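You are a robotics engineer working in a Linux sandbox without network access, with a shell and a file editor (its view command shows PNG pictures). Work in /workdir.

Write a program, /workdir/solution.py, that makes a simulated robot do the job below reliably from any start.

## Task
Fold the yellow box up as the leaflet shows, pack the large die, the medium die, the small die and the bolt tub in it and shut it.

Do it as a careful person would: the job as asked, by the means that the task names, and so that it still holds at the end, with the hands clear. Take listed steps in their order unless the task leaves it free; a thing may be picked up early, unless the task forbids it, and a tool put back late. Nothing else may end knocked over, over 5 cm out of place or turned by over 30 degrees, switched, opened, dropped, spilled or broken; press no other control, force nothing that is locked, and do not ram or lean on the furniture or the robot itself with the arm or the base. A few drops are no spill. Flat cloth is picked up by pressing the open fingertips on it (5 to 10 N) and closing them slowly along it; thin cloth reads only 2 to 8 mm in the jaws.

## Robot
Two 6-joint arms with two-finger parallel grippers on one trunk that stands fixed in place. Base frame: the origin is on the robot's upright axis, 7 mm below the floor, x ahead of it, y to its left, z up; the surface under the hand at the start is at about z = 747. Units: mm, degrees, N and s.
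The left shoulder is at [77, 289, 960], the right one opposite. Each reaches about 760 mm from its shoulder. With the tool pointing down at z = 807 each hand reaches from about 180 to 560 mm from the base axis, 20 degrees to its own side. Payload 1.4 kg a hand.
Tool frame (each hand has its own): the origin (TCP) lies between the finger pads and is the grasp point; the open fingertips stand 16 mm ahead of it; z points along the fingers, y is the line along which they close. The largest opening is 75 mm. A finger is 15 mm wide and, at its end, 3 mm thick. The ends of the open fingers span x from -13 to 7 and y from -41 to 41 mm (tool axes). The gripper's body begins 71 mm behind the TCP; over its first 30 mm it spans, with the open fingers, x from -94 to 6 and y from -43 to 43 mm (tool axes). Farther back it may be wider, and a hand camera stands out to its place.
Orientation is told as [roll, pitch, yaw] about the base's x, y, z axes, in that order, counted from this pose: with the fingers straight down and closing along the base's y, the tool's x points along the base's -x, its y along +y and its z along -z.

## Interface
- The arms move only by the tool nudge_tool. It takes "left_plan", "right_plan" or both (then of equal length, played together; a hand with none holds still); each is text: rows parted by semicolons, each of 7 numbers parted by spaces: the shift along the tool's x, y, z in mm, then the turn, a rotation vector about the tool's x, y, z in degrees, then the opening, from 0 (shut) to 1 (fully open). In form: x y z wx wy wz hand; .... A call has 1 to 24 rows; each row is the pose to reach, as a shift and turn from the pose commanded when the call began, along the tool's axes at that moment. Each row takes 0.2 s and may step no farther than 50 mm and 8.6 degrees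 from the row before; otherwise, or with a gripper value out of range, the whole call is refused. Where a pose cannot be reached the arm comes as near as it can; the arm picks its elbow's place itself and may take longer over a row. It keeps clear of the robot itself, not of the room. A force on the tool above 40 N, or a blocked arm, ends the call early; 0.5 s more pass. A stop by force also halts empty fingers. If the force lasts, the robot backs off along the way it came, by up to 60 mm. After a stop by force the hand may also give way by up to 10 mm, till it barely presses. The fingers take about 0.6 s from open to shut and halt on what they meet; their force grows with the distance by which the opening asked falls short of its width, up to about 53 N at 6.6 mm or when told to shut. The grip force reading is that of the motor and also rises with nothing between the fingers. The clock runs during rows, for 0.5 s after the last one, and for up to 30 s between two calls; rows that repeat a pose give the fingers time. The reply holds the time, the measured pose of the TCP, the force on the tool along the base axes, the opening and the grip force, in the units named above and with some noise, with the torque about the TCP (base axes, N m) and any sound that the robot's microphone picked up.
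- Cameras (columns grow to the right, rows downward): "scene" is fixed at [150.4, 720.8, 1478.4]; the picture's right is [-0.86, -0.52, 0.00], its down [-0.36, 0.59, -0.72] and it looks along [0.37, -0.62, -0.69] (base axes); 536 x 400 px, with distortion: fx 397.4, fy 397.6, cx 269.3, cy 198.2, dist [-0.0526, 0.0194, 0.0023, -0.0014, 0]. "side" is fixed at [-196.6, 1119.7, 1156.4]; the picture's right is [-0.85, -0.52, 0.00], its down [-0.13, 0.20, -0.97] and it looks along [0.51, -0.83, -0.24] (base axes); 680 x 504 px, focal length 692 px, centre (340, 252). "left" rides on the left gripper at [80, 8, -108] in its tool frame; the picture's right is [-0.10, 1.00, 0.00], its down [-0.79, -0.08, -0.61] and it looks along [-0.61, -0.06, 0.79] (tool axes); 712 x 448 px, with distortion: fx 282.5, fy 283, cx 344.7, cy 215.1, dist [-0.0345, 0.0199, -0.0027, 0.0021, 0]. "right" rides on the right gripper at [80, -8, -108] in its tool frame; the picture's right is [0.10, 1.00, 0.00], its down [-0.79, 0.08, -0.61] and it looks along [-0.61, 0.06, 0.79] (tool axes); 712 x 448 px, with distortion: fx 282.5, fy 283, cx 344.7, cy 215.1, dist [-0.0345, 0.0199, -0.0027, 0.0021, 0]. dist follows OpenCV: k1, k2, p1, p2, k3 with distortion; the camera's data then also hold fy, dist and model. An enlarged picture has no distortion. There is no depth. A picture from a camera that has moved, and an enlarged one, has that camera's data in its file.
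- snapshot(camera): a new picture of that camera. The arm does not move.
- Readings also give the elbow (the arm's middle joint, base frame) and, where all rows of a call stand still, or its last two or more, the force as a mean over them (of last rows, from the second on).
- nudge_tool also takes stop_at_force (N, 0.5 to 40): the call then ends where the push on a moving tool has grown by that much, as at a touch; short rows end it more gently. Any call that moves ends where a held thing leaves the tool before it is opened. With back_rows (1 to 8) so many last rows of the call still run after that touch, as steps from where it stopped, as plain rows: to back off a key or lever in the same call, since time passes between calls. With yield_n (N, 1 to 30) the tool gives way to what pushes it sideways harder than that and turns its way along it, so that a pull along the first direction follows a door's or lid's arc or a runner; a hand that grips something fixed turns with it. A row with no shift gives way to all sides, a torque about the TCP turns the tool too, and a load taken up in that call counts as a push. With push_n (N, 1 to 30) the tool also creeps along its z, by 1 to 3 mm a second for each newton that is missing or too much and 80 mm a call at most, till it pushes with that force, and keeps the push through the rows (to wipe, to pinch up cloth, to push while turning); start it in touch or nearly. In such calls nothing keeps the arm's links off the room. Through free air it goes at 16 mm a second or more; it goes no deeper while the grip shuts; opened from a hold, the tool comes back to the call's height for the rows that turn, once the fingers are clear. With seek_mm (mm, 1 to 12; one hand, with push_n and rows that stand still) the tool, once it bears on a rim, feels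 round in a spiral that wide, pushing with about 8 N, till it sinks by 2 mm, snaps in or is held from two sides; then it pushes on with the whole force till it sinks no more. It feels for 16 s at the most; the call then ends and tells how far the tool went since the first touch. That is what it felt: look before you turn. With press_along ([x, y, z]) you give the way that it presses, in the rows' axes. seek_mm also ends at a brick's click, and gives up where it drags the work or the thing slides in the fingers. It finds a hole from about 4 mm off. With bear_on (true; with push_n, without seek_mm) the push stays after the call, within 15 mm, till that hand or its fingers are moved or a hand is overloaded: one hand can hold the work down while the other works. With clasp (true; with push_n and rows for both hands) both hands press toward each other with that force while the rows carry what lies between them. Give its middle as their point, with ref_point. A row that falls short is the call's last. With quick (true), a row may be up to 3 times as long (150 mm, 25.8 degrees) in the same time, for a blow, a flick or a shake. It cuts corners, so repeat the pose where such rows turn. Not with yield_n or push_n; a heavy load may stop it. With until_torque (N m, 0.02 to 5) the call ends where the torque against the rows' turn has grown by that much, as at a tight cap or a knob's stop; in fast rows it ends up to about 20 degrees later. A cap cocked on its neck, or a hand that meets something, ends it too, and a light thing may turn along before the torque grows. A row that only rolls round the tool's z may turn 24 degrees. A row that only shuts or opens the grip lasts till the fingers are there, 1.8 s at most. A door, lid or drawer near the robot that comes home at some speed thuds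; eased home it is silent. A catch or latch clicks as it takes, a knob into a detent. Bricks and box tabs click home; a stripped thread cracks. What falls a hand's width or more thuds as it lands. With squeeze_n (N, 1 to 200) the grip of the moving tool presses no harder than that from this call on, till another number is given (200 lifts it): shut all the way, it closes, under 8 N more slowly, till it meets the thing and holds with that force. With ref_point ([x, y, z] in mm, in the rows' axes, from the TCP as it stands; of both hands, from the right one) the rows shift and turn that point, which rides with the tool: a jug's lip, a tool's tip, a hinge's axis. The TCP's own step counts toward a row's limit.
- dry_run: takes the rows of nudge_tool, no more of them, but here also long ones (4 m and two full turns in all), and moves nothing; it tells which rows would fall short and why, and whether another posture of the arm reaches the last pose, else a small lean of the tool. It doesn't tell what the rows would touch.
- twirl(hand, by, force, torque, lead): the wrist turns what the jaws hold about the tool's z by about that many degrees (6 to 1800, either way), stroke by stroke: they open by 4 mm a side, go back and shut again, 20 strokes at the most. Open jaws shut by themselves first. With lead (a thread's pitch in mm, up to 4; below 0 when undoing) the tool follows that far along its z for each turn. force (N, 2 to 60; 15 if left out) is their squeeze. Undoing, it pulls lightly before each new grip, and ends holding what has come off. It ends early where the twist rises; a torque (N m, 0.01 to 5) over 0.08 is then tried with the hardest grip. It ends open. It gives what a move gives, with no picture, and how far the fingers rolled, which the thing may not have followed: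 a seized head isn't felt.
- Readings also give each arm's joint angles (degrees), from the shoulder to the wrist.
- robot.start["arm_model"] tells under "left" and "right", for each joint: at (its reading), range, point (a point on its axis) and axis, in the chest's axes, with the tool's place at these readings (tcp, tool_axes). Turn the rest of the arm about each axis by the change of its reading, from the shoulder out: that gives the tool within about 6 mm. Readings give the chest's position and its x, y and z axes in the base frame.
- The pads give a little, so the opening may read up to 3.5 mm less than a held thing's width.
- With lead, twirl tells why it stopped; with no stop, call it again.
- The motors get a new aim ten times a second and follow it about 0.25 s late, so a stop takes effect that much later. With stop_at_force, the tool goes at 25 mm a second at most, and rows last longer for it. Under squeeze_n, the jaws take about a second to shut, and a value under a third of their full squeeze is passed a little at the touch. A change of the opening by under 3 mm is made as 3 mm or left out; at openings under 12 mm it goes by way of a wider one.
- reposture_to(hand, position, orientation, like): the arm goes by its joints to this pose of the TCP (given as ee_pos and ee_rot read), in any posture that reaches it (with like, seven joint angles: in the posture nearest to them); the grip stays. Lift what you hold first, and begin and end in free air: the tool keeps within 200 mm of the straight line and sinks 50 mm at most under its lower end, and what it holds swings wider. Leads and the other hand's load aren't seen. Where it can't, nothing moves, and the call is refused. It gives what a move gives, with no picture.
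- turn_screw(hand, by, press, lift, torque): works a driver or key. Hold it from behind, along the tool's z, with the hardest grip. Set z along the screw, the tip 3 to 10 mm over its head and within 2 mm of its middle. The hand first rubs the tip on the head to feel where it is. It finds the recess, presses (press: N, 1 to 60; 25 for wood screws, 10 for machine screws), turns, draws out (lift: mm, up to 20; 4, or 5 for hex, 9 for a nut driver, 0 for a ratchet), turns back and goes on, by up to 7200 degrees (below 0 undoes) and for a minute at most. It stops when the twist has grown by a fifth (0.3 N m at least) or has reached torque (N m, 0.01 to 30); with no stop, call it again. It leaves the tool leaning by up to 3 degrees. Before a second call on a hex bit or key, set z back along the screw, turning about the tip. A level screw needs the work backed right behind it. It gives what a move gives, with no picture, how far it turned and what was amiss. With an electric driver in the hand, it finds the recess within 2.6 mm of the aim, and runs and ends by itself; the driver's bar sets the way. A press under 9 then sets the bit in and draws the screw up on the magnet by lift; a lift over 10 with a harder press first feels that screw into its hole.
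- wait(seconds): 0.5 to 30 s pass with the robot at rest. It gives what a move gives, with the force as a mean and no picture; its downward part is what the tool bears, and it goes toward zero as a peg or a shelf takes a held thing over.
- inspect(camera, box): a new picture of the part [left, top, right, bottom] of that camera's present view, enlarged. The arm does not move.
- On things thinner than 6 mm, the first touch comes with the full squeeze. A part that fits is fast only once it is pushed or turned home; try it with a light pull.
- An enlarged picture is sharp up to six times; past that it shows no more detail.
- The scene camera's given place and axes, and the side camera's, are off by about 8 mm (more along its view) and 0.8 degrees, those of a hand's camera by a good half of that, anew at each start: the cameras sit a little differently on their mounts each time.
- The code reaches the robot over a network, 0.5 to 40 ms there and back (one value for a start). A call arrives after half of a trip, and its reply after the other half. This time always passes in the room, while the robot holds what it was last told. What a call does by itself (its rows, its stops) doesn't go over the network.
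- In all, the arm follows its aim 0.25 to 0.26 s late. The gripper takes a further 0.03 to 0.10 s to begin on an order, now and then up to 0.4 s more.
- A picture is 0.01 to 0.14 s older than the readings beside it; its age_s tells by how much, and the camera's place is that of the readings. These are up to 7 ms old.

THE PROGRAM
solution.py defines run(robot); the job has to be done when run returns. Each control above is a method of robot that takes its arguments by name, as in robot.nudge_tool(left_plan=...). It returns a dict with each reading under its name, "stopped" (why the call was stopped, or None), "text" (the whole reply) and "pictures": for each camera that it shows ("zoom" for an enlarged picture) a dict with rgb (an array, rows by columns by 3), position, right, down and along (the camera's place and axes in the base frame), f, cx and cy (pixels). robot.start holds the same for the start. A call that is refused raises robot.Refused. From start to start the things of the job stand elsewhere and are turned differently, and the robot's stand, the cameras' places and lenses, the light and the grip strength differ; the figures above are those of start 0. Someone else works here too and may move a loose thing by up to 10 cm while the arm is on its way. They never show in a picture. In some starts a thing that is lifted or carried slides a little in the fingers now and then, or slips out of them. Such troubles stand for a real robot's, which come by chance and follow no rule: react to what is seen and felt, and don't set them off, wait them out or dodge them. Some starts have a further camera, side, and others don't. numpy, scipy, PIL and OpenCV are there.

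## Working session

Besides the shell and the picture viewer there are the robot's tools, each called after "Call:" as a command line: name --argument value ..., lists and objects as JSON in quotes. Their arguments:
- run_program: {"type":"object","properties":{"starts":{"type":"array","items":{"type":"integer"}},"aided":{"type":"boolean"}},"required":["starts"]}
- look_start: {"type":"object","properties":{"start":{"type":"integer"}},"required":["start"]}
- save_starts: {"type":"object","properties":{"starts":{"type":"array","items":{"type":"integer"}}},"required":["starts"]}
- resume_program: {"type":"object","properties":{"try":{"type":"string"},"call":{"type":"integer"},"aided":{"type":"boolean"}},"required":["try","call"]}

Start 0 reads:
t: 0.0
left_ee_pos: [316.3, 105.2, 957.0]
left_ee_rot: [-1.0, -0.6, -1.0]
left_wrist_force: [-0.2, 0.7, -0.2]
left_torque: [0.02, 0.0, 0.01]
left_opening: 75.0
left_finger_force: 0.0
left_joint angles: [32.8, 18.2, 0.0, 88.6, 72.2, 89.5, 31.8]
left_elbow: [145.9, 245.2, 1211.0]
right_ee_pos: [262.3, -455.3, 954.5]
right_ee_rot: [1.1, 1.6, -0.7]
right_wrist_force: [0.0, 0.3, -0.7]
right_torque: [-0.01, -0.03, -0.04]
right_opening: 75.0
right_finger_force: 0.1
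right_joint angles: [-32.3, 6.4, 0.0, 104.0, 71.6, 89.9, -31.7]
right_elbow: [102.0, -326.0, 1222.0]
chest position: [0.2, -0.1, 960.1]
chest axes: [[1.0, -0.0003, 0.0], [0.0003, 1.0, 0.0], [0.0, 0.0, 1.0]]
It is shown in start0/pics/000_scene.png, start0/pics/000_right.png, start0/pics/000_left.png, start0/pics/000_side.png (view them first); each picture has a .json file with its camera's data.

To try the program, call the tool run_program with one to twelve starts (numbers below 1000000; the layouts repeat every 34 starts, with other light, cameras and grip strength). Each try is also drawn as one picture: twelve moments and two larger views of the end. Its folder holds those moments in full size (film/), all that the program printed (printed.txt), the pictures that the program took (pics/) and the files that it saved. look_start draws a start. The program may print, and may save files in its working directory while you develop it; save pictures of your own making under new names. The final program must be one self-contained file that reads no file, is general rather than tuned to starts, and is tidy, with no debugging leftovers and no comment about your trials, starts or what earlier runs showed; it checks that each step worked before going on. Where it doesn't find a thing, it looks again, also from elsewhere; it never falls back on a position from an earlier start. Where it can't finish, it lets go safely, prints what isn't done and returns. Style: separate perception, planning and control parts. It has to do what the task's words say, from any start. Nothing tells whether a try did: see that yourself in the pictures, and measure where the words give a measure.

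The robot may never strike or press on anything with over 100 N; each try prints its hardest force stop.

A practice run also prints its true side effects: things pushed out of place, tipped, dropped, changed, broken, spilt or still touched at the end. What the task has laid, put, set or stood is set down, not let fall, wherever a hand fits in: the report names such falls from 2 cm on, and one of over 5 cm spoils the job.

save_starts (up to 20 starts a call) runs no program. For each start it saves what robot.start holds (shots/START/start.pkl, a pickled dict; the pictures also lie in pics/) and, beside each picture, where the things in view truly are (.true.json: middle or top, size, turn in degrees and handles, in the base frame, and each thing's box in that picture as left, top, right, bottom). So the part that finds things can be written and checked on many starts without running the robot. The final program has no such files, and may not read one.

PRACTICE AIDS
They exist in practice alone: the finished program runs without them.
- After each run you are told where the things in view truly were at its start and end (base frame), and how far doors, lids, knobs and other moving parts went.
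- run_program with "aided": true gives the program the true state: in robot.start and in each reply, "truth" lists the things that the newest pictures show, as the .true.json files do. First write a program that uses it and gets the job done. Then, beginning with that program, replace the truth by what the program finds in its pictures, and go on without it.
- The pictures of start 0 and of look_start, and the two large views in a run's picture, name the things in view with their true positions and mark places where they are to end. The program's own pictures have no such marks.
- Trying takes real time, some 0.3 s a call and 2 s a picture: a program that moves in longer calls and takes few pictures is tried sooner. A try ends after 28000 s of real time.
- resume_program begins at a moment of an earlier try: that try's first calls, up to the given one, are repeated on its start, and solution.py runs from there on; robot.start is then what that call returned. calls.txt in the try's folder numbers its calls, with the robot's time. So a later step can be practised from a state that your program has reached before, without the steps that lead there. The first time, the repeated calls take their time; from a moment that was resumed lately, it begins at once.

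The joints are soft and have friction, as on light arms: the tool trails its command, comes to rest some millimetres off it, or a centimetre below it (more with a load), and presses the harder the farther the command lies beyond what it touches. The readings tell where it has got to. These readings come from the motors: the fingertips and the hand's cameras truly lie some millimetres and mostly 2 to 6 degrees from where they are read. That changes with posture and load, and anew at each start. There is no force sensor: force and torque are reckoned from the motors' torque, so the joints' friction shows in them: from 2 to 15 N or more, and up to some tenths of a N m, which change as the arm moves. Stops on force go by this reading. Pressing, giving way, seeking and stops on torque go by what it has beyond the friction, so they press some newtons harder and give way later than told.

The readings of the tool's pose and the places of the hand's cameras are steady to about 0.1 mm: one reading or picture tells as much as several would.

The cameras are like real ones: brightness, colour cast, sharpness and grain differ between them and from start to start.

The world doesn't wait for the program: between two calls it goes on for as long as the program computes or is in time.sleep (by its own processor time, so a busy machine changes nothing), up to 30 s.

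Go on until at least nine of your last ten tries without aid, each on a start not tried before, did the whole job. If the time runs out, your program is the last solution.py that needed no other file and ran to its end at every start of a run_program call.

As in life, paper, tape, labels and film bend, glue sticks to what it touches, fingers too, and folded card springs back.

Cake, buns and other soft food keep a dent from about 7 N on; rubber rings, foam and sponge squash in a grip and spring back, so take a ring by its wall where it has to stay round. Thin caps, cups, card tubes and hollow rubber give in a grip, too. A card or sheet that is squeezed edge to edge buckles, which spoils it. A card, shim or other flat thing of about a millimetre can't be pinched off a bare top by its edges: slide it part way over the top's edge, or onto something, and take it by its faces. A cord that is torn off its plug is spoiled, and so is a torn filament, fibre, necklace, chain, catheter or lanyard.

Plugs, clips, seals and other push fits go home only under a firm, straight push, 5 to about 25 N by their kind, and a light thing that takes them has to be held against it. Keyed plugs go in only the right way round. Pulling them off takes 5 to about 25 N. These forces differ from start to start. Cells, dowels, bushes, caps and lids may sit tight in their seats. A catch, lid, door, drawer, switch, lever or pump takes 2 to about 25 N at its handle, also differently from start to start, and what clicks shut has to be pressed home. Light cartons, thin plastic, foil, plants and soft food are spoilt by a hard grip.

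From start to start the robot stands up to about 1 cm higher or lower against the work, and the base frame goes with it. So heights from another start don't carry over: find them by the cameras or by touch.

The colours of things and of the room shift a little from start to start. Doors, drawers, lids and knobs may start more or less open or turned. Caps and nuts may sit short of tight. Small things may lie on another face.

```bash
cd /workdir; ls -laR . | head -50; nproc; free -g; python3 -V; pip list 2>/dev/null | head -80
```

```text
.:
total 16
drwxr-xr-x  4 agent agent 4096 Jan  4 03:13 .
drwxr-xr-x 22 root  root  4096 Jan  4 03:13 ..
drwxr-xr-x  2 agent agent 4096 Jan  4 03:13 pics
drwxr-xr-x  3 agent agent 4096 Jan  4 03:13 start0

./pics:
total 8
drwxr-xr-x 2 agent agent 4096 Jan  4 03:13 .
drwxr-xr-x 4 agent agent 4096 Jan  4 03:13 ..

./start0:
total 12
drwxr-xr-x 3 agent agent 4096 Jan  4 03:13 .
drwxr-xr-x 4 agent agent 4096 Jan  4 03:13 ..
drwxr-xr-x 2 agent agent 4096 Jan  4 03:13 pics

./start0/pics:
total 1612
drwxr-xr-x 2 agent agent   4096 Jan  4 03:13 .
drwxr-xr-x 3 agent agent   4096 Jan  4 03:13 ..
-rw-r--r-- 1 agent agent    276 Jan  1  1970 000_left.json
-rw-r--r-- 1 agent agent 380920 Jan  1  1970 000_left.png
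-rw-r--r-- 1 agent agent    274 Jan  1  1970 000_right.json
-rw-r--r-- 1 agent agent 396238 Jan  1  1970 000_right.png
-rw-r--r-- 1 agent agent    275 Jan  1  1970 000_scene.json
-rw-r--r-- 1 agent agent 360692 Jan  1  1970 000_scene.png
-rw-r--r-- 1 agent agent    198 Jan  1  1970 000_side.json
-rw-r--r-- 1 agent agent 480535 Jan  1  1970 000_side.png
2
               total        used        free      shared  buff/cache   available
Mem:               3           0           3           0           0           3
Swap:              0           0           0
Python 3.13.15
```

View /workdir/start0/pics/000_scene.png

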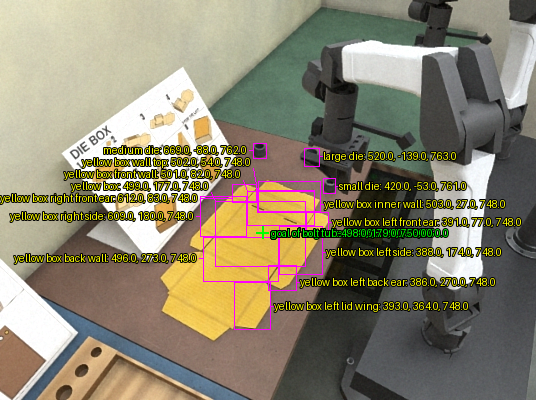

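View /workdir/start0/pics/000_right.png

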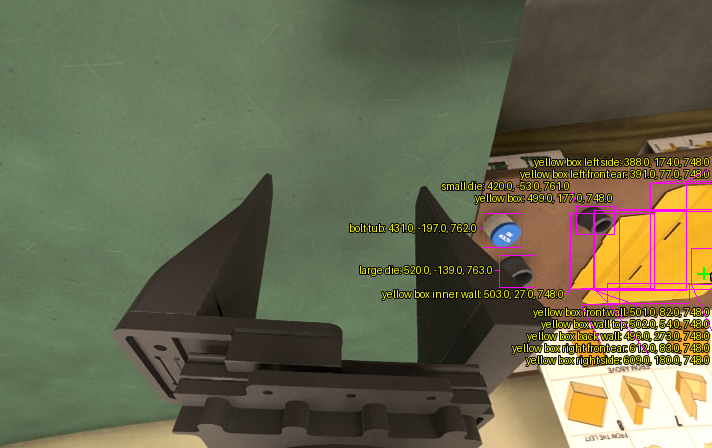

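View /workdir/start0/pics/000_left.png

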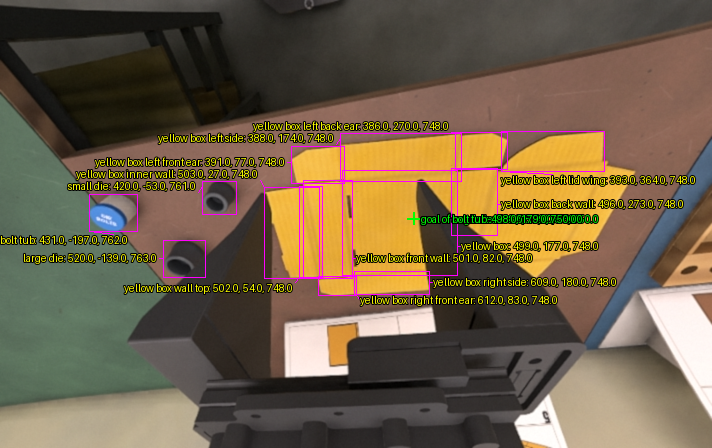

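View /workdir/start0/pics/000_side.png

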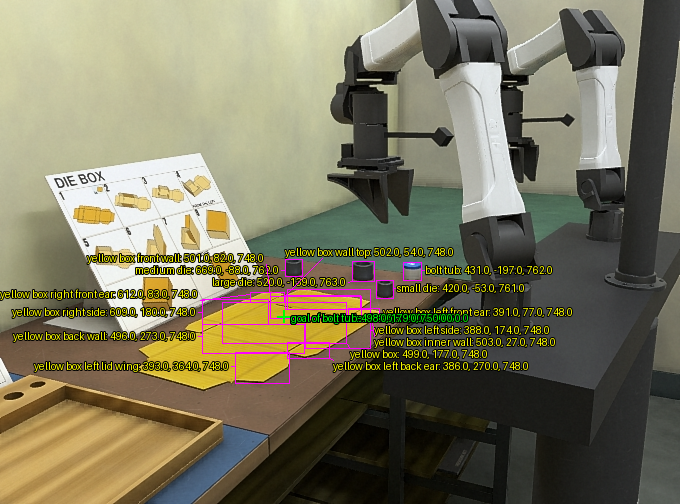

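Call:
save_starts --starts '[0,1,2,3,4,5,6,7,8,9,10,11,12,13,14,15,16,17,18,19]'

```text
shots/0: start.pkl, pics/000_scene.true.json, pics/000_right.true.json, pics/000_left.true.json, pics/000_side.true.json
shots/1: start.pkl, pics/000_scene.true.json, pics/000_right.true.json, pics/000_left.true.json, pics/000_side.true.json
shots/2: start.pkl, pics/000_scene.true.json, pics/000_right.true.json, pics/000_left.true.json, pics/000_side.true.json
shots/3: start.pkl, pics/000_scene.true.json, pics/000_right.true.json, pics/000_left.true.json, pics/000_side.true.json
shots/4: start.pkl, pics/000_scene.true.json, pics/000_right.true.json, pics/000_left.true.json, pics/000_side.true.json
shots/5: start.pkl, pics/000_scene.true.json, pics/000_right.true.json, pics/000_left.true.json, pics/000_side.true.json
shots/6: start.pkl, pics/000_scene.true.json, pics/000_right.true.json, pics/000_left.true.json, pics/000_side.true.json
shots/7: start.pkl, pics/000_scene.true.json, pics/000_right.true.json, pics/000_left.true.json, pics/000_side.true.json
shots/8: start.pkl, pics/000_scene.true.json, pics/000_right.true.json, pics/000_left.true.json, pics/000_side.true.json
shots/9: start.pkl, pics/000_scene.true.json, pics/000_right.true.json, pics/000_left.true.json, pics/000_side.true.json
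shots/10: start.pkl, pics/000_scene.true.json, pics/000_right.true.json, pics/000_left.true.json, pics/000_side.true.json
shots/11: start.pkl, pics/000_scene.true.json, pics/000_right.true.json, pics/000_left.true.json, pics/000_side.true.json
shots/12: start.pkl, pics/000_scene.true.json, pics/000_right.true.json, pics/000_left.true.json, pics/000_side.true.json
shots/13: start.pkl, pics/000_scene.true.json, pics/000_right.true.json, pics/000_left.true.json, pics/000_side.true.json
shots/14: start.pkl, pics/000_scene.true.json, pics/000_right.true.json, pics/000_left.true.json, pics/000_side.true.json
shots/15: start.pkl, pics/000_scene.true.json, pics/000_right.true.json, pics/000_left.true.json, pics/000_side.true.json
shots/16: start.pkl, pics/000_scene.true.json, pics/000_right.true.json, pics/000_left.true.json, pics/000_side.true.json
shots/17: start.pkl, pics/000_scene.true.json, pics/000_right.true.json, pics/000_left.true.json, pics/000_side.true.json
shots/18: start.pkl, pics/000_scene.true.json, pics/000_right.true.json, pics/000_left.true.json, pics/000_side.true.json
shots/19: start.pkl, pics/000_scene.true.json, pics/000_right.true.json, pics/000_left.true.json, pics/000_side.true.json
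```

```bash
cd /workdir; cat start0/pics/*.json; python3 -c "
import numpy, scipy, cv2, PIL; print(numpy.__version__, scipy.__version__, cv2.__version__, PIL.__version__)
import importlib
for m in ['matplotlib','mujoco','torch','sklearn','skimage','numba']:
    try:
        importlib.import_module(m); print(m,'ok')
    except Exception as e: print(m,'no')
"; which gcc g++ cc
```

```text
{"position": [235.6, 117.6, 1063.8], "right": [0.1129, 0.9935, -0.0162], "down": [0.7796, -0.0785, 0.6213], "along": [0.616, -0.0828, -0.7834], "f": 282.5, "cx": 344.7, "cy": 215.1, "fy": 283.0, "dist": [-0.0345, 0.0199, -0.0027, 0.0021, 0], "model": "radial", "age_s": 0.036}{"position": [186.9, -463.2, 1063.4], "right": [-0.0869, 0.996, 0.0213], "down": [0.8047, 0.0576, 0.591], "along": [0.5873, 0.0685, -0.8064], "f": 282.5, "cx": 344.7, "cy": 215.1, "fy": 283.0, "dist": [-0.0345, 0.0199, -0.0027, 0.0021, 0], "model": "radial", "age_s": 0.034}{"position": [150.4, 720.8, 1478.4], "right": [-0.8555, -0.5178, 0.0], "down": [-0.3572, 0.5901, -0.724], "along": [0.3749, -0.6194, -0.6898], "f": 397.4, "cx": 269.3, "cy": 198.2, "fy": 397.6, "dist": [-0.0526, 0.0194, 0.0023, -0.0014, 0], "model": "radial", "age_s": 0.034}{"position": [-196.6, 1119.7, 1156.4], "right": [-0.8527, -0.5224, 0.0], "down": [-0.1255, 0.2049, -0.9707], "along": [0.5071, -0.8277, -0.2403], "f": 692.4, "cx": 340.0, "cy": 252.0, "age_s": 0.02}2.3.5 1.16.1 4.12.0 12.3.0
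matplotlib no
mujoco ok
torch no
sklearn no
skimage no
numba nowhich: no gcc in (/usr/local/sbin:/usr/local/bin:/usr/sbin:/usr/bin:/sbin:/bin)
which: no g++ in (/usr/local/sbin:/usr/local/bin:/usr/sbin:/usr/bin:/sbin:/bin)
which: no cc in (/usr/local/sbin:/usr/local/bin:/usr/sbin:/usr/bin:/sbin:/bin)
```

```bash
cd /workdir; cat shots/0/pics/000_scene.true.json; echo; ls shots/0/pics; python3 -c "
import pickle
s=pickle.load(open('shots/0/start.pkl','rb'))
for k,v in s.items():
    if k=='pictures':
        for c,p in v.items(): print(c,{a:(b.shape if hasattr(b,'shape') and a=='rgb' else b) for a,b in p.items()})
    else: print(k,':',v)
"
```

```text
{"time_s": 0.0, "things": [{"name": "yellow box", "centre": [499.0, 177.0, 748.0], "size": [173.0, 143.0, 3.0], "yaw": 2.0, "tilt": 0, "foot_top_z": [747.0, 750.0], "box": [215, 201, 305, 266]}, {"name": "large die", "centre": [520.0, -139.0, 763.0], "size": [46.0, 46.0, 33.0], "yaw": 152.0, "tilt": 0, "foot_top_z": [747.0, 780.0], "box": [304, 148, 319, 166]}, {"name": "yellow box inside", "top": [498.0, 179.0, 750.0], "size": [146.0, 106.0], "yaw": 2.0}, {"name": "medium die", "centre": [669.0, -88.0, 762.0], "size": [39.0, 39.0, 30.0], "yaw": -169.0, "tilt": 0, "foot_top_z": [747.0, 777.0], "box": [253, 143, 266, 158]}, {"name": "small die", "centre": [420.0, -53.0, 761.0], "size": [34.0, 34.0, 28.0], "yaw": -62.0, "tilt": 0, "foot_top_z": [747.0, 775.0], "box": [323, 178, 335, 193]}, {"name": "bolt tub", "centre": [431.0, -197.0, 762.0], "size": [40.0, 40.0, 31.0], "yaw": 60.0, "tilt": 0, "foot_top_z": [747.0, 778.0]}, {"name": "yellow box left front ear", "centre": [391.0, 77.0, 748.0], "handles": [[401.0, 55.0, 748.0]], "moves": "turns", "axis": [-1.0, -0.03, 0.0], "pivot": [389.0, 106.0, 748.0], "now": -0.0, "shut_open":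 [90.0, 0.0], "box": [306, 212, 328, 233]}, {"name": "yellow box left side", "centre": [388.0, 174.0, 748.0], "moves": "turns", "axis": [-0.03, 1.0, 0.0], "pivot": [412.0, 175.0, 748.0], "now": 0.0, "shut_open": [90.0, 0.0], "box": [279, 226, 322, 274]}, {"name": "yellow box left back ear", "centre": [386.0, 270.0, 748.0], "handles": [[395.0, 290.0, 748.0]], "moves": "turns", "axis": [1.0, 0.03, 0.0], "pivot": [385.0, 243.0, 748.0], "now": 0.0, "shut_open": [90.0, 0.0], "box": [268, 265, 296, 290]}, {"name": "yellow box front wall", "centre": [501.0, 82.0, 748.0], "moves": "turns", "axis": [-1.0, -0.03, 0.0], "pivot": [500.0, 106.0, 748.0], "now": -0.0, "shut_open": [90.0, 0.0], "box": [247, 191, 314, 225]}, {"name": "yellow box wall top", "centre": [502.0, 54.0, 748.0], "moves": "turns", "axis": [-1.0, -0.03, 0.0], "pivot": [502.0, 58.0, 748.0], "now": -0.0, "shut_open": [90.0, 0.0], "box": [257, 190, 314, 212]}, {"name": "yellow box inner wall", "centre": [503.0, 27.0, 748.0], "handles": [[503.0, 12.0, 748.0]], "moves": "turns", "axis": [-1.0, -0.03, 0.0], "pivot": [502.0, 51.0, 748.0], "now": 0.0, "shut_open": [90.0, 0.0], "box": [258, 181, 320, 211]}, {"name": "yellow box back wall", "centre": [496.0, 273.0, 748.0], "moves": "turns", "axis": [1.0, 0.03, 0.0], "pivot": [497.0, 249.0, 748.0], "now": -0.0, "shut_open": [90.0, 0.0], "box": [203, 237, 278, 281]}, {"name": "yellow box left lid wing", "centre": [393.0, 364.0, 748.0], "handles": [[379.0, 375.0, 748.0]], "moves": "turns", "axis": [-0.03, 1.0, 0.0], "pivot": [412.0, 362.0, 748.0], "now": 0.0, "shut_open": [90.0, 0.0], "box": [234, 282, 270, 329]}, {"name": "yellow box right front ear", "centre": [612.0, 83.0, 748.0], "handles": [[608.0, 60.0, 748.0]], "moves": "turns", "axis": [-1.0, -0.03, 0.0], "pivot": [612.0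, 112.0, 748.0], "now": -0.0, "shut_open": [90.0, 0.0], "box": [232, 184, 256, 202]}, {"name": "yellow box right side", "centre": [609.0, 180.0, 748.0], "moves": "turns", "axis": [0.03, -1.0, 0.0], "pivot": [585.0, 180.0, 748.0], "now": 0.0, "shut_open": [90.0, 0.0], "box": [200, 196, 246, 236]}]}
000_left.json
000_left.png
000_left.true.json
000_right.json
000_right.png
000_right.true.json
000_scene.json
000_scene.png
000_scene.true.json
000_side.json
000_side.png
000_side.true.json
stopped : None
text : t: 0.0
left_ee_pos: [316.3, 105.2, 957.0]
left_ee_rot: [-1.0, -0.6, -1.0]
left_wrist_force: [-0.2, 0.7, -0.2]
left_torque: [0.02, 0.0, 0.01]
left_opening: 75.0
left_finger_force: 0.0
left_joint angles: [32.8, 18.2, 0.0, 88.6, 72.2, 89.5, 31.8]
left_elbow: [145.9, 245.2, 1211.0]
right_ee_pos: [262.3, -455.3, 954.5]
right_ee_rot: [1.1, 1.6, -0.7]
right_wrist_force: [0.0, 0.3, -0.7]
right_torque: [-0.01, -0.03, -0.04]
right_opening: 75.0
right_finger_force: 0.1
right_joint angles: [-32.3, 6.4, 0.0, 104.0, 71.6, 89.9, -31.7]
right_elbow: [102.0, -326.0, 1222.0]
chest position: [0.2, -0.1, 960.1]
chest axes: [[1.0, -0.0003, 0.0], [0.0003, 1.0, 0.0], [0.0, 0.0, 1.0]]
t : 0.0
left_ee_pos : [316.3, 105.2, 957.0]
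left_ee_rot : [-1.0, -0.6, -1.0]
left_wrist_force : [-0.2, 0.7, -0.2]
left_torque : [0.02, 0.0, 0.01]
left_opening : 75.0
left_finger_force : 0.0
left_joint angles : [32.8, 18.2, 0.0, 88.6, 72.2, 89.5, 31.8]
left_elbow : [145.9, 245.2, 1211.0]
right_ee_pos : [262.3, -455.3, 954.5]
right_ee_rot : [1.1, 1.6, -0.7]
right_wrist_force : [0.0, 0.3, -0.7]
right_torque : [-0.01, -0.03, -0.04]
right_opening : 75.0
right_finger_force : 0.1
right_joint angles : [-32.3, 6.4, 0.0, 104.0, 71.6, 89.9, -31.7]
right_elbow : [102.0, -326.0, 1222.0]
chest position : [0.2, -0.1, 960.1]
chest axes : [[1.0, -0.0003, 0.0], [0.0003, 1.0, 0.0], [0.0, 0.0, 1.0]]
scene {'position': array([ 150.4,  720.8, 1478.4]), 'right': array([-0.8555, -0.5178,  0.    ]), 'down': array([-0.3572,  0.5901, -0.724 ]), 'along': array([ 0.3749, -0.6194, -0.6898]), 'f': 397.4, 'cx': 269.3, 'cy': 198.2, 'fy': 397.6, 'dist': array([-0.0526,  0.0194,  0.0023, -0.0014,  0.    ]), 'model': 'radial', 'age_s': 0.034, 'rgb': (400, 536, 3)}
right {'position': array([ 186.9, -463.2, 1063.4]), 'right': array([-0.0869,  0.996 ,  0.0213]), 'down': array([0.8047, 0.0576, 0.591 ]), 'along': array([ 0.5873,  0.0685, -0.8064]), 'f': 282.5, 'cx': 344.7, 'cy': 215.1, 'fy': 283.0, 'dist': array([-0.0345,  0.0199, -0.0027,  0.0021,  0.    ]), 'model': 'radial', 'age_s': 0.034, 'rgb': (448, 712, 3)}
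left {'position': array([ 235.6,  117.6, 1063.8]), 'right': array([ 0.1129,  0.9935, -0.0162]), 'down': array([ 0.7796, -0.0785,  0.6213]), 'along': array([ 0.616 , -0.0828, -0.7834]), 'f': 282.5, 'cx': 344.7, 'cy': 215.1, 'fy': 283.0, 'dist': array([-0.0345,  0.0199, -0.0027,  0.0021,  0.    ]), 'model': 'radial', 'age_s': 0.036, 'rgb': (448, 712, 3)}
side {'position': array([-196.6, 1119.7, 1156.4]), 'right': array([-0.8527, -0.5224,  0.    ]), 'down': array([-0.1255,  0.2049, -0.9707]), 'along': array([ 0.5071, -0.8277, -0.2403]), 'f': 692.4, 'cx': 340.0, 'cy': 252.0, 'age_s': 0.02, 'rgb': (504, 680, 3)}
arm_model : {'left': {'at': [32.79, 18.17, 0.0, 88.6, 72.25, 89.45, 31.83], 'range': [[-148.0, 173.0], [-88.0, 118.0], [0.0, 0.0], [2.0, 175.0], [-88.0, 88.0], [2.0, 178.0], [-118.0, 118.0]], 'point': [[60.0, 300.0, -40.9], [76.8, 289.1, 0.0], [76.8, 289.1, 0.0], [146.0, 244.6, 250.8], [357.7, 108.1, 237.6], [392.0, 86.1, 164.3], [359.2, 106.9, 128.3]], 'axis': [[0.0, 0.0, -1.0], [0.5416, 0.8406, 0.0], [0.0, 0.0, 0.0], [0.5416, 0.8406, 0.0], [0.5416, 0.8406, 0.0], [0.8405, -0.5415, 0.0173], [-0.0093, 0.0174, 0.9998]], 'slides': [False, False, False, False, False, False, False], 'tcp': [316.4, 105.3, -3.1], 'tool_axes': [[-0.9998, 0.0168, -0.0096], [0.017, 0.9997, -0.0172], [0.0093, -0.0174, -0.9998]]}, 'right': {'at': [-32.35, 6.36, 0.0, 103.99, 71.61, 89.93, -31.65], 'range': [[-148.0, 173.0], [-88.0, 118.0], [0.0, 0.0], [2.0, 175.0], [-88.0, 88.0], [2.0, 178.0], [-118.0, 118.0]], 'point': [[60.0, -300.0, -40.9], [76.9, -310.7, 0.0], [76.9, -310.7, 0.0], [101.6, -326.3, 262.4], [313.3, -460.4, 233.4], [344.5, -480.2, 158.1], [310.1, -458.4, 124.2]], 'axis': [[0.0, 0.0, 1.0], [0.5351, 0.8448, 0.0], [0.0, 0.0, 0.0], [0.5351, 0.8448, 0.0], [0.5351, 0.8448, 0.0], [-0.8443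, 0.5348, 0.0343], [-0.0284, 0.0193, -0.9994]], 'slides': [False, False, False, False, False, False, False], 'tcp': [262.4, -455.3, -5.5], 'tool_axes': [[-0.9995, 0.0119, 0.0286], [0.0125, 0.9997, 0.019], [-0.0284, 0.0193, -0.9994]]}}
```

```bash
cd /workdir; mkdir -p tmp; python3 -c "
from PIL import Image
for c in ['scene','side','left','right']:
    im=Image.open(f'shots/0/pics/000_{c}.png'); im.resize((im.width*2,im.height*2),Image.LANCZOS).save(f'tmp/{c}.png')
im=Image.open('shots/0/pics/000_side.png').crop((30,140,270,350)); im.resize((im.width*5,im.height*5),Image.LANCZOS).save('tmp/leaf.png')
"
```

```text
(no output)
```

View /workdir/tmp/leaf.png

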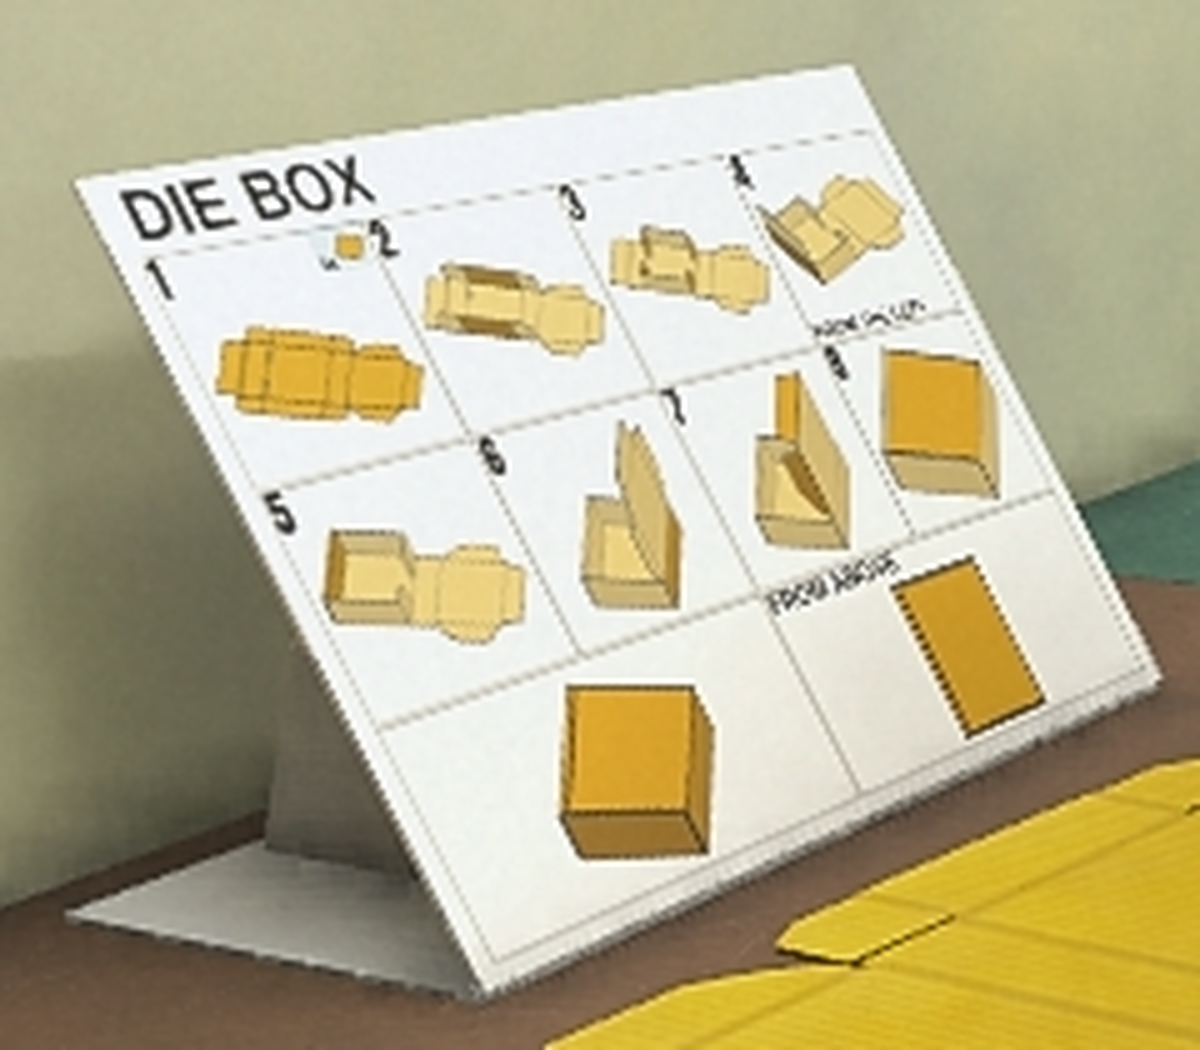

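View /workdir/tmp/scene.png

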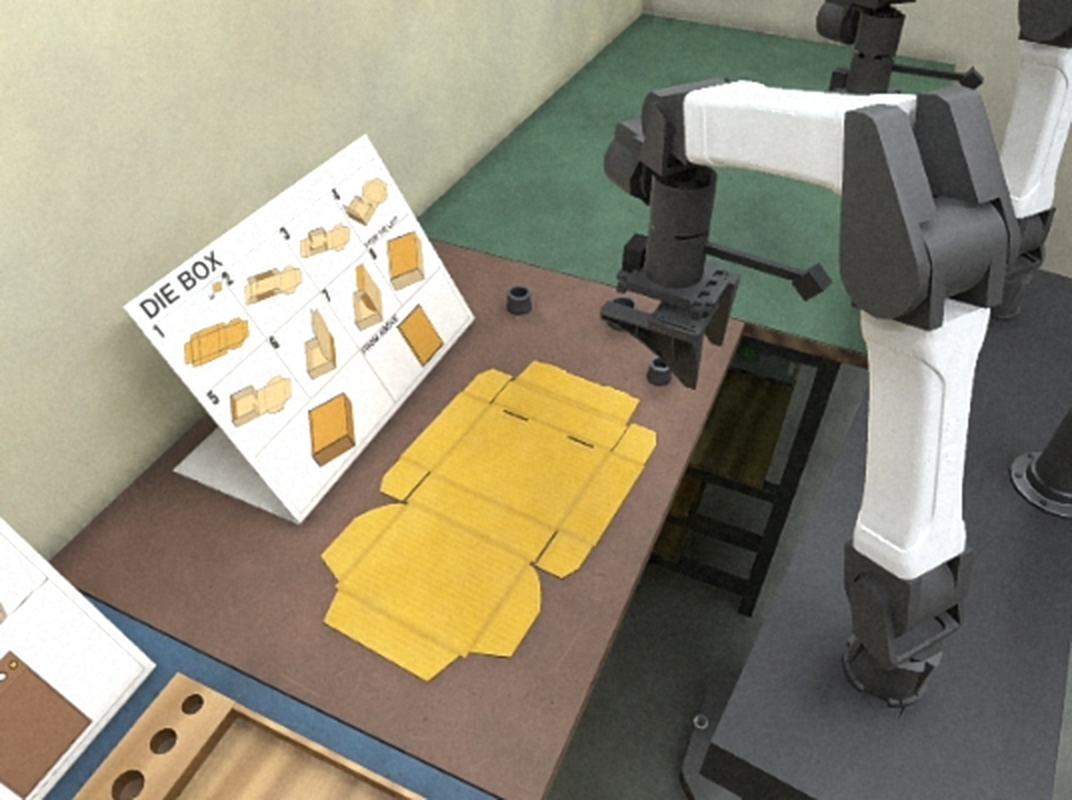

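View /workdir/tmp/left.png

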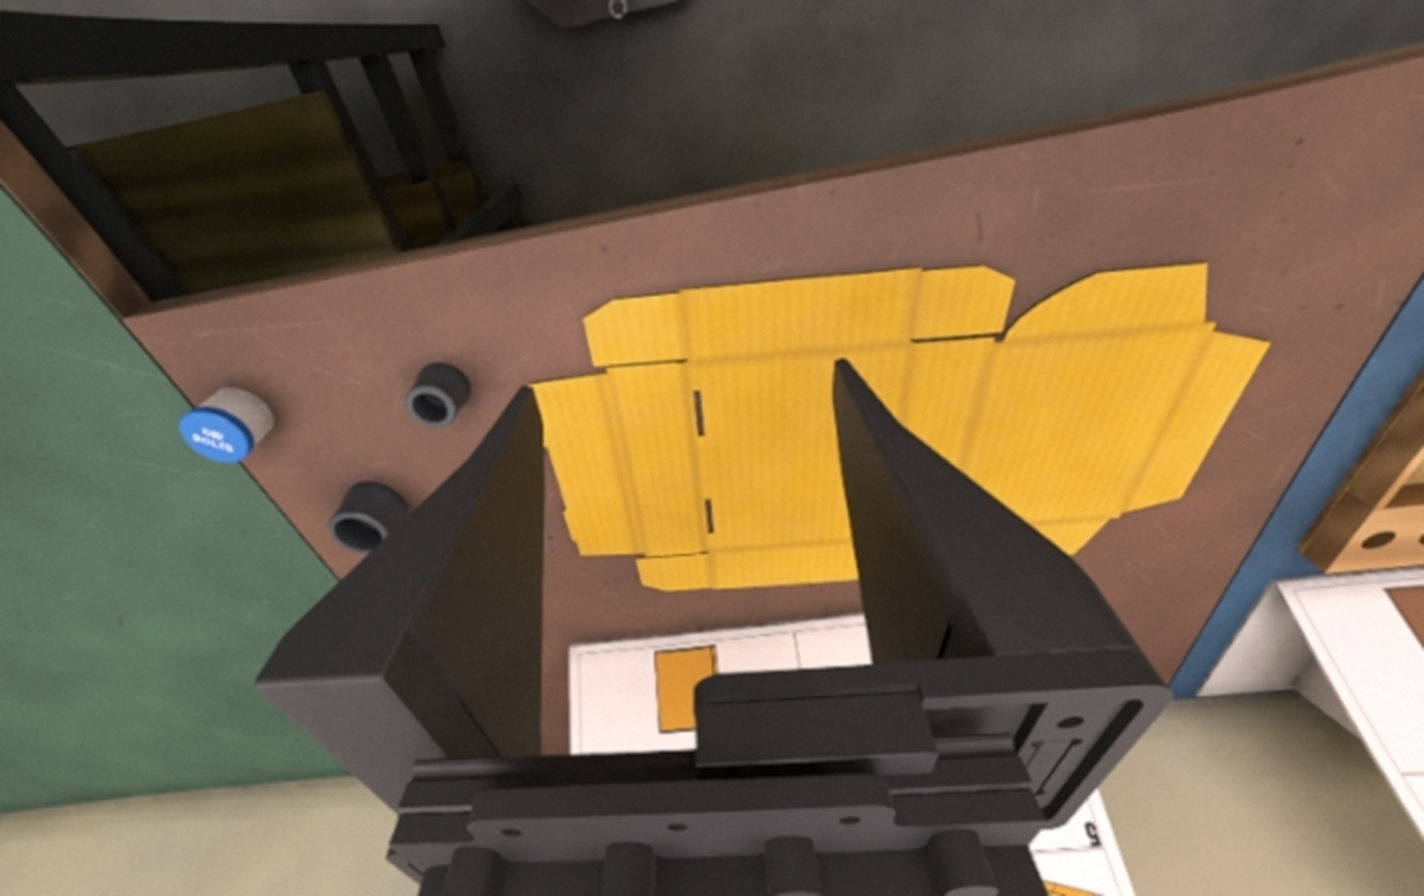

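```bash
cd /workdir; python3 -c "
import json,glob
for s in range(20):
    T={}
    for f in glob.glob(f'shots/{s}/pics/*.true.json'):
        for t in json.load(open(f))['things']: T[t['name']]=t
    print(s,[(n,T[n].get('centre'),T[n].get('size'),T[n].get('yaw'),T[n].get('tilt')) for n in ['yellow box']], [ (n[:3],T[n]['centre'],T[n]['size'][0],T[n]['size'][2],T[n]['tilt']) for n in ['large die','medium die','small die','bolt tub'] if n in T])
    names=set(T)
print(names)
from PIL import Image
W=Image.new('RGB',(536*4,400*3))
for s in range(12): W.paste(Image.open(f'shots/{s}/pics/000_scene.png'),((s%4)*536,(s//4)*400))
W.save('tmp/all.png')
"
```

```text
0 [('yellow box', [499.0, 177.0, 748.0], [173.0, 143.0, 3.0], 2.0, 0)] [('lar', [520.0, -139.0, 763.0], 46.0, 33.0, 0), ('med', [669.0, -88.0, 762.0], 39.0, 30.0, 0), ('sma', [420.0, -53.0, 761.0], 34.0, 28.0, 0), ('bol', [431.0, -197.0, 762.0], 40.0, 31.0, 0)]
1 [('yellow box', [525.0, 206.0, 739.0], [173.0, 143.0, 3.0], 23.0, 0)] [('lar', [564.0, -11.0, 754.0], 46.0, 33.0, 0), ('med', [386.0, -36.0, 753.0], 39.0, 30.0, 0), ('sma', [451.0, -69.0, 752.0], 34.0, 28.0, 0), ('bol', [378.0, 120.0, 753.0], 40.0, 31.0, 0)]
2 [('yellow box', [434.0, 75.0, 737.0], [173.0, 143.0, 3.0], -38.0, 0)] [('lar', [303.0, -249.0, 752.0], 46.0, 33.0, 0), ('med', [459.0, -245.0, 750.0], 39.0, 30.0, 0), ('sma', [369.0, -311.0, 749.0], 34.0, 28.0, 0), ('bol', [288.0, -319.0, 751.0], 40.0, 31.0, 0)]
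3 [('yellow box', [302.0, 69.0, 733.0], [173.0, 143.0, 3.0], 28.0, 0)] [('lar', [486.0, -206.0, 748.0], 46.0, 33.0, 0), ('med', [428.0, -128.0, 747.0], 39.0, 30.0, 0), ('sma', [556.0, 46.0, 746.0], 34.0, 28.0, 0), ('bol', [567.0, -61.0, 747.0], 40.0, 31.0, 0)]
4 [('yellow box', [429.0, 81.0, 745.0], [173.0, 143.0, 3.0], 18.0, 0)] [('lar', [612.0, -105.0, 760.0], 46.0, 33.0, 0), ('med', [350.0, -98.0, 759.0], 39.0, 30.0, 0), ('sma', [351.0, -180.0, 758.0], 34.0, 28.0, 0), ('bol', [507.0, -184.0, 759.0], 40.0, 31.0, 0)]
5 [('yellow box', [435.0, 94.0, 736.0], [173.0, 143.0, 3.0], -28.0, 0)] [('lar', [593.0, -89.0, 751.0], 46.0, 33.0, 0), ('med', [335.0, -105.0, 749.0], 39.0, 30.0, 0), ('sma', [478.0, -168.0, 748.0], 34.0, 28.0, 0), ('bol', [626.0, -168.0, 750.0], 40.0, 31.0, 0)]
6 [('yellow box', [364.0, 117.0, 736.0], [173.0, 143.0, 3.0], 26.0, 0)] [('lar', [669.0, 3.0, 751.0], 46.0, 33.0, 0), ('med', [488.0, -173.0, 749.0], 39.0, 30.0, 0), ('sma', [444.0, -103.0, 748.0], 34.0, 28.0, 0), ('bol', [593.0, -31.0, 750.0], 40.0, 31.0, 0)]
7 [('yellow box', [483.0, 167.0, 750.0], [173.0, 143.0, 3.0], 19.0, 0)] [('lar', [570.0, -85.0, 765.0], 46.0, 33.0, 0), ('med', [538.0, -234.0, 763.0], 39.0, 30.0, 0), ('sma', [447.0, -81.0, 762.0], 34.0, 28.0, 0), ('bol', [356.0, -157.0, 764.0], 40.0, 31.0, 0)]
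8 [('yellow box', [466.0, 101.0, 732.0], [173.0, 143.0, 3.0], 26.0, 0)] [('lar', [678.0, -170.0, 747.0], 46.0, 33.0, 0), ('med', [441.0, -220.0, 745.0], 39.0, 30.0, 0), ('sma', [528.0, -248.0, 744.0], 34.0, 28.0, 0), ('bol', [569.0, -174.0, 746.0], 40.0, 31.0, 0)]
9 [('yellow box', [479.0, 133.0, 732.0], [173.0, 143.0, 3.0], -6.0, 0)] [('lar', [534.0, -87.0, 747.0], 46.0, 33.0, 0), ('med', [631.0, -113.0, 745.0], 39.0, 30.0, 0), ('sma', [438.0, -178.0, 744.0], 34.0, 28.0, 0), ('bol', [515.0, -175.0, 746.0], 40.0, 31.0, 0)]
10 [('yellow box', [433.0, 79.0, 733.0], [173.0, 143.0, 3.0], 8.0, 0)] [('lar', [606.0, -165.0, 748.0], 46.0, 33.0, 0), ('med', [403.0, -212.0, 746.0], 39.0, 30.0, 0), ('sma', [490.0, -215.0, 745.0], 34.0, 28.0, 0), ('bol', [366.0, -135.0, 747.0], 40.0, 31.0, 0)]
11 [('yellow box', [326.0, 104.0, 744.0], [173.0, 143.0, 3.0], 50.0, 0)] [('lar', [511.0, -81.0, 759.0], 46.0, 33.0, 0), ('med', [616.0, -60.0, 758.0], 39.0, 30.0, 0), ('sma', [412.0, -118.0, 757.0], 34.0, 28.0, 0), ('bol', [475.0, -171.0, 758.0], 40.0, 31.0, 0)]
12 [('yellow box', [395.0, 254.0, 741.0], [173.0, 143.0, 3.0], -3.0, 0)] [('lar', [540.0, -135.0, 756.0], 46.0, 33.0, 0), ('med', [334.0, 40.0, 755.0], 39.0, 30.0, 0), ('sma', [411.0, -119.0, 754.0], 34.0, 28.0, 0), ('bol', [296.0, -226.0, 755.0], 40.0, 31.0, 0)]
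13 [('yellow box', [417.0, 155.0, 733.0], [173.0, 143.0, 3.0], 13.0, 0)] [('lar', [668.0, -132.0, 748.0], 46.0, 33.0, 0), ('med', [345.0, -42.0, 746.0], 39.0, 30.0, 0), ('sma', [493.0, -58.0, 745.0], 34.0, 28.0, 0), ('bol', [525.0, -204.0, 747.0], 40.0, 31.0, 0)]
14 [('yellow box', [509.0, 215.0, 741.0], [173.0, 143.0, 3.0], 10.0, 0)] [('lar', [585.0, -47.0, 756.0], 46.0, 33.0, 0), ('med', [713.0, -37.0, 754.0], 39.0, 30.0, 0), ('sma', [416.0, -11.0, 753.0], 34.0, 28.0, 0), ('bol', [679.0, -103.0, 755.0], 40.0, 31.0, 0)]
15 [('yellow box', [523.0, 274.0, 744.0], [173.0, 143.0, 3.0], 31.0, 0)] [('lar', [581.0, -31.0, 759.0], 46.0, 33.0, 0), ('med', [512.0, 8.0, 758.0], 39.0, 30.0, 0), ('sma', [642.0, 41.0, 757.0], 34.0, 28.0, 0), ('bol', [646.0, -70.0, 758.0], 40.0, 31.0, 0)]
16 [('yellow box', [480.0, 136.0, 743.0], [173.0, 143.0, 3.0], 22.0, 0)] [('lar', [538.0, -173.0, 758.0], 46.0, 33.0, 0), ('med', [655.0, -109.0, 757.0], 39.0, 30.0, 0), ('sma', [435.0, -94.0, 756.0], 34.0, 28.0, 0), ('bol', [553.0, -85.0, 757.0], 40.0, 31.0, 0)]
17 [('yellow box', [513.0, 164.0, 743.0], [173.0, 143.0, 3.0], 16.0, 0)] [('lar', [590.0, -175.0, 758.0], 46.0, 33.0, 0), ('med', [452.0, -169.0, 756.0], 39.0, 30.0, 0), ('sma', [339.0, -41.0, 755.0], 34.0, 28.0, 0), ('bol', [511.0, -126.0, 757.0], 40.0, 31.0, 0)]
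18 [('yellow box', [355.0, 149.0, 736.0], [173.0, 143.0, 3.0], 47.0, 0)] [('lar', [649.0, 32.0, 751.0], 46.0, 33.0, 0), ('med', [337.0, -116.0, 750.0], 39.0, 30.0, 0), ('sma', [467.0, -157.0, 749.0], 34.0, 28.0, 0), ('bol', [489.0, -19.0, 750.0], 40.0, 31.0, 0)]
19 [('yellow box', [346.0, 90.0, 741.0], [173.0, 143.0, 3.0], -26.0, 0)] [('lar', [528.0, -75.0, 756.0], 46.0, 33.0, 0), ('med', [586.0, -178.0, 755.0], 39.0, 30.0, 0), ('sma', [285.0, -173.0, 754.0], 34.0, 28.0, 0), ('bol', [363.0, -146.0, 755.0], 40.0, 31.0, 0)]
{'yellow box back wall', 'yellow box wall top', 'yellow box right front ear', 'yellow box', 'bolt tub', 'yellow box left side', 'yellow box front wall', 'yellow box right side', 'large die', 'medium die', 'small die', 'yellow box right back ear', 'yellow box left back ear', 'yellow box inside', 'yellow box left front ear', 'yellow box inner wall'}
```

View /workdir/tmp/all.png

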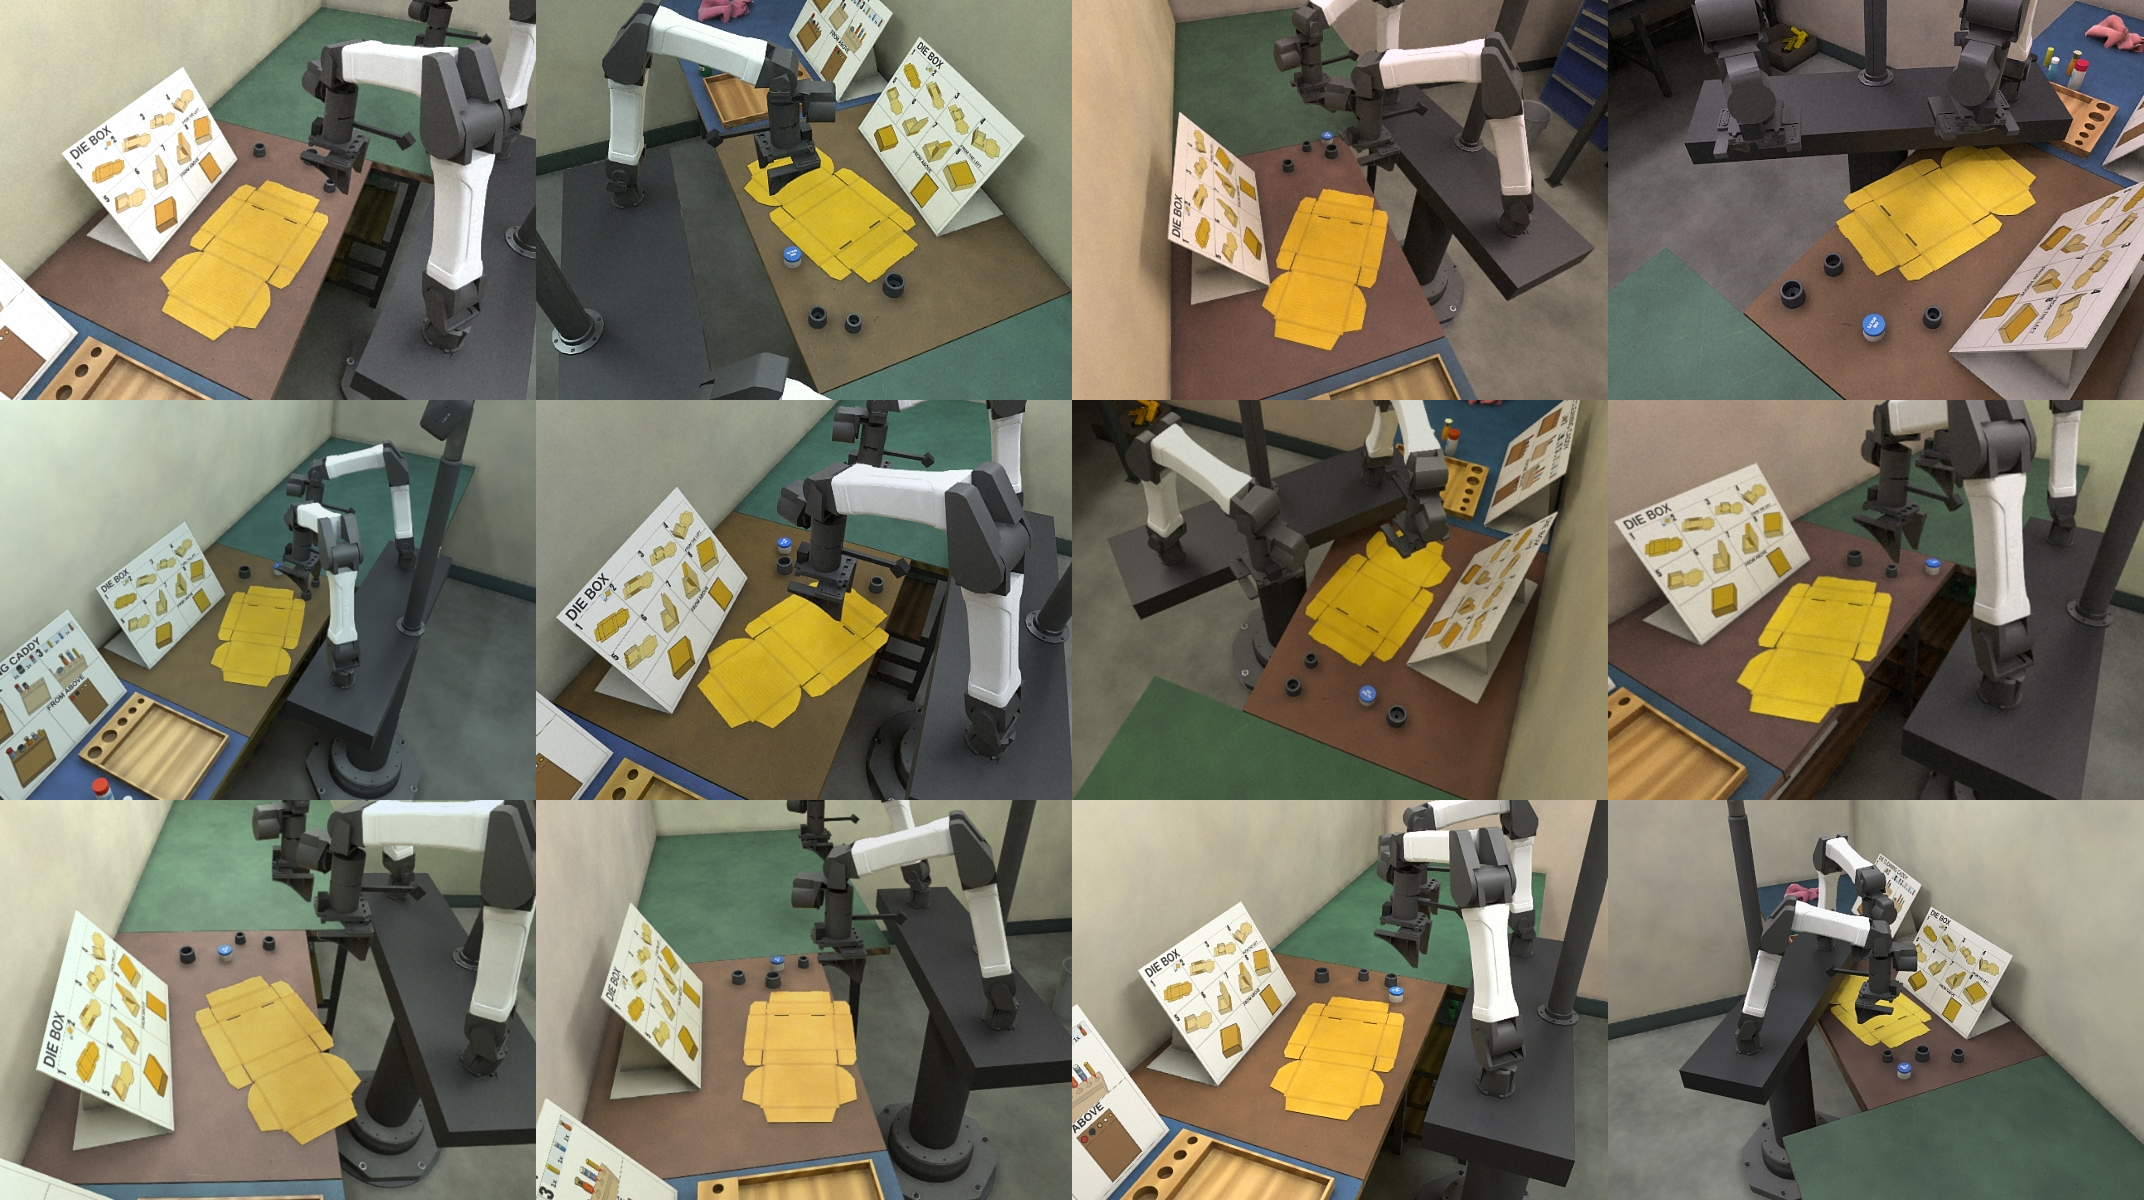

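Call:
save_starts --starts '[20,21,22,23,24,25,26,27,28,29,30,31,32,33]'

```text
shots/20: start.pkl, pics/000_scene.true.json, pics/000_right.true.json, pics/000_left.true.json, pics/000_side.true.json
shots/21: start.pkl, pics/000_scene.true.json, pics/000_right.true.json, pics/000_left.true.json, pics/000_side.true.json
shots/22: start.pkl, pics/000_scene.true.json, pics/000_right.true.json, pics/000_left.true.json, pics/000_side.true.json
shots/23: start.pkl, pics/000_scene.true.json, pics/000_right.true.json, pics/000_left.true.json, pics/000_side.true.json
shots/24: start.pkl, pics/000_scene.true.json, pics/000_right.true.json, pics/000_left.true.json, pics/000_side.true.json
shots/25: start.pkl, pics/000_scene.true.json, pics/000_right.true.json, pics/000_left.true.json, pics/000_side.true.json
shots/26: start.pkl, pics/000_scene.true.json, pics/000_right.true.json, pics/000_left.true.json, pics/000_side.true.json
shots/27: start.pkl, pics/000_scene.true.json, pics/000_right.true.json, pics/000_left.true.json, pics/000_side.true.json
shots/28: start.pkl, pics/000_scene.true.json, pics/000_right.true.json, pics/000_left.true.json, pics/000_side.true.json
shots/29: start.pkl, pics/000_scene.true.json, pics/000_right.true.json, pics/000_left.true.json, pics/000_side.true.json
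shots/30: start.pkl, pics/000_scene.true.json, pics/000_right.true.json, pics/000_left.true.json, pics/000_side.true.json
shots/31: start.pkl, pics/000_scene.true.json, pics/000_right.true.json, pics/000_left.true.json, pics/000_side.true.json
shots/32: start.pkl, pics/000_scene.true.json, pics/000_right.true.json, pics/000_left.true.json, pics/000_side.true.json
shots/33: start.pkl, pics/000_scene.true.json, pics/000_right.true.json, pics/000_left.true.json, pics/000_side.true.json
```

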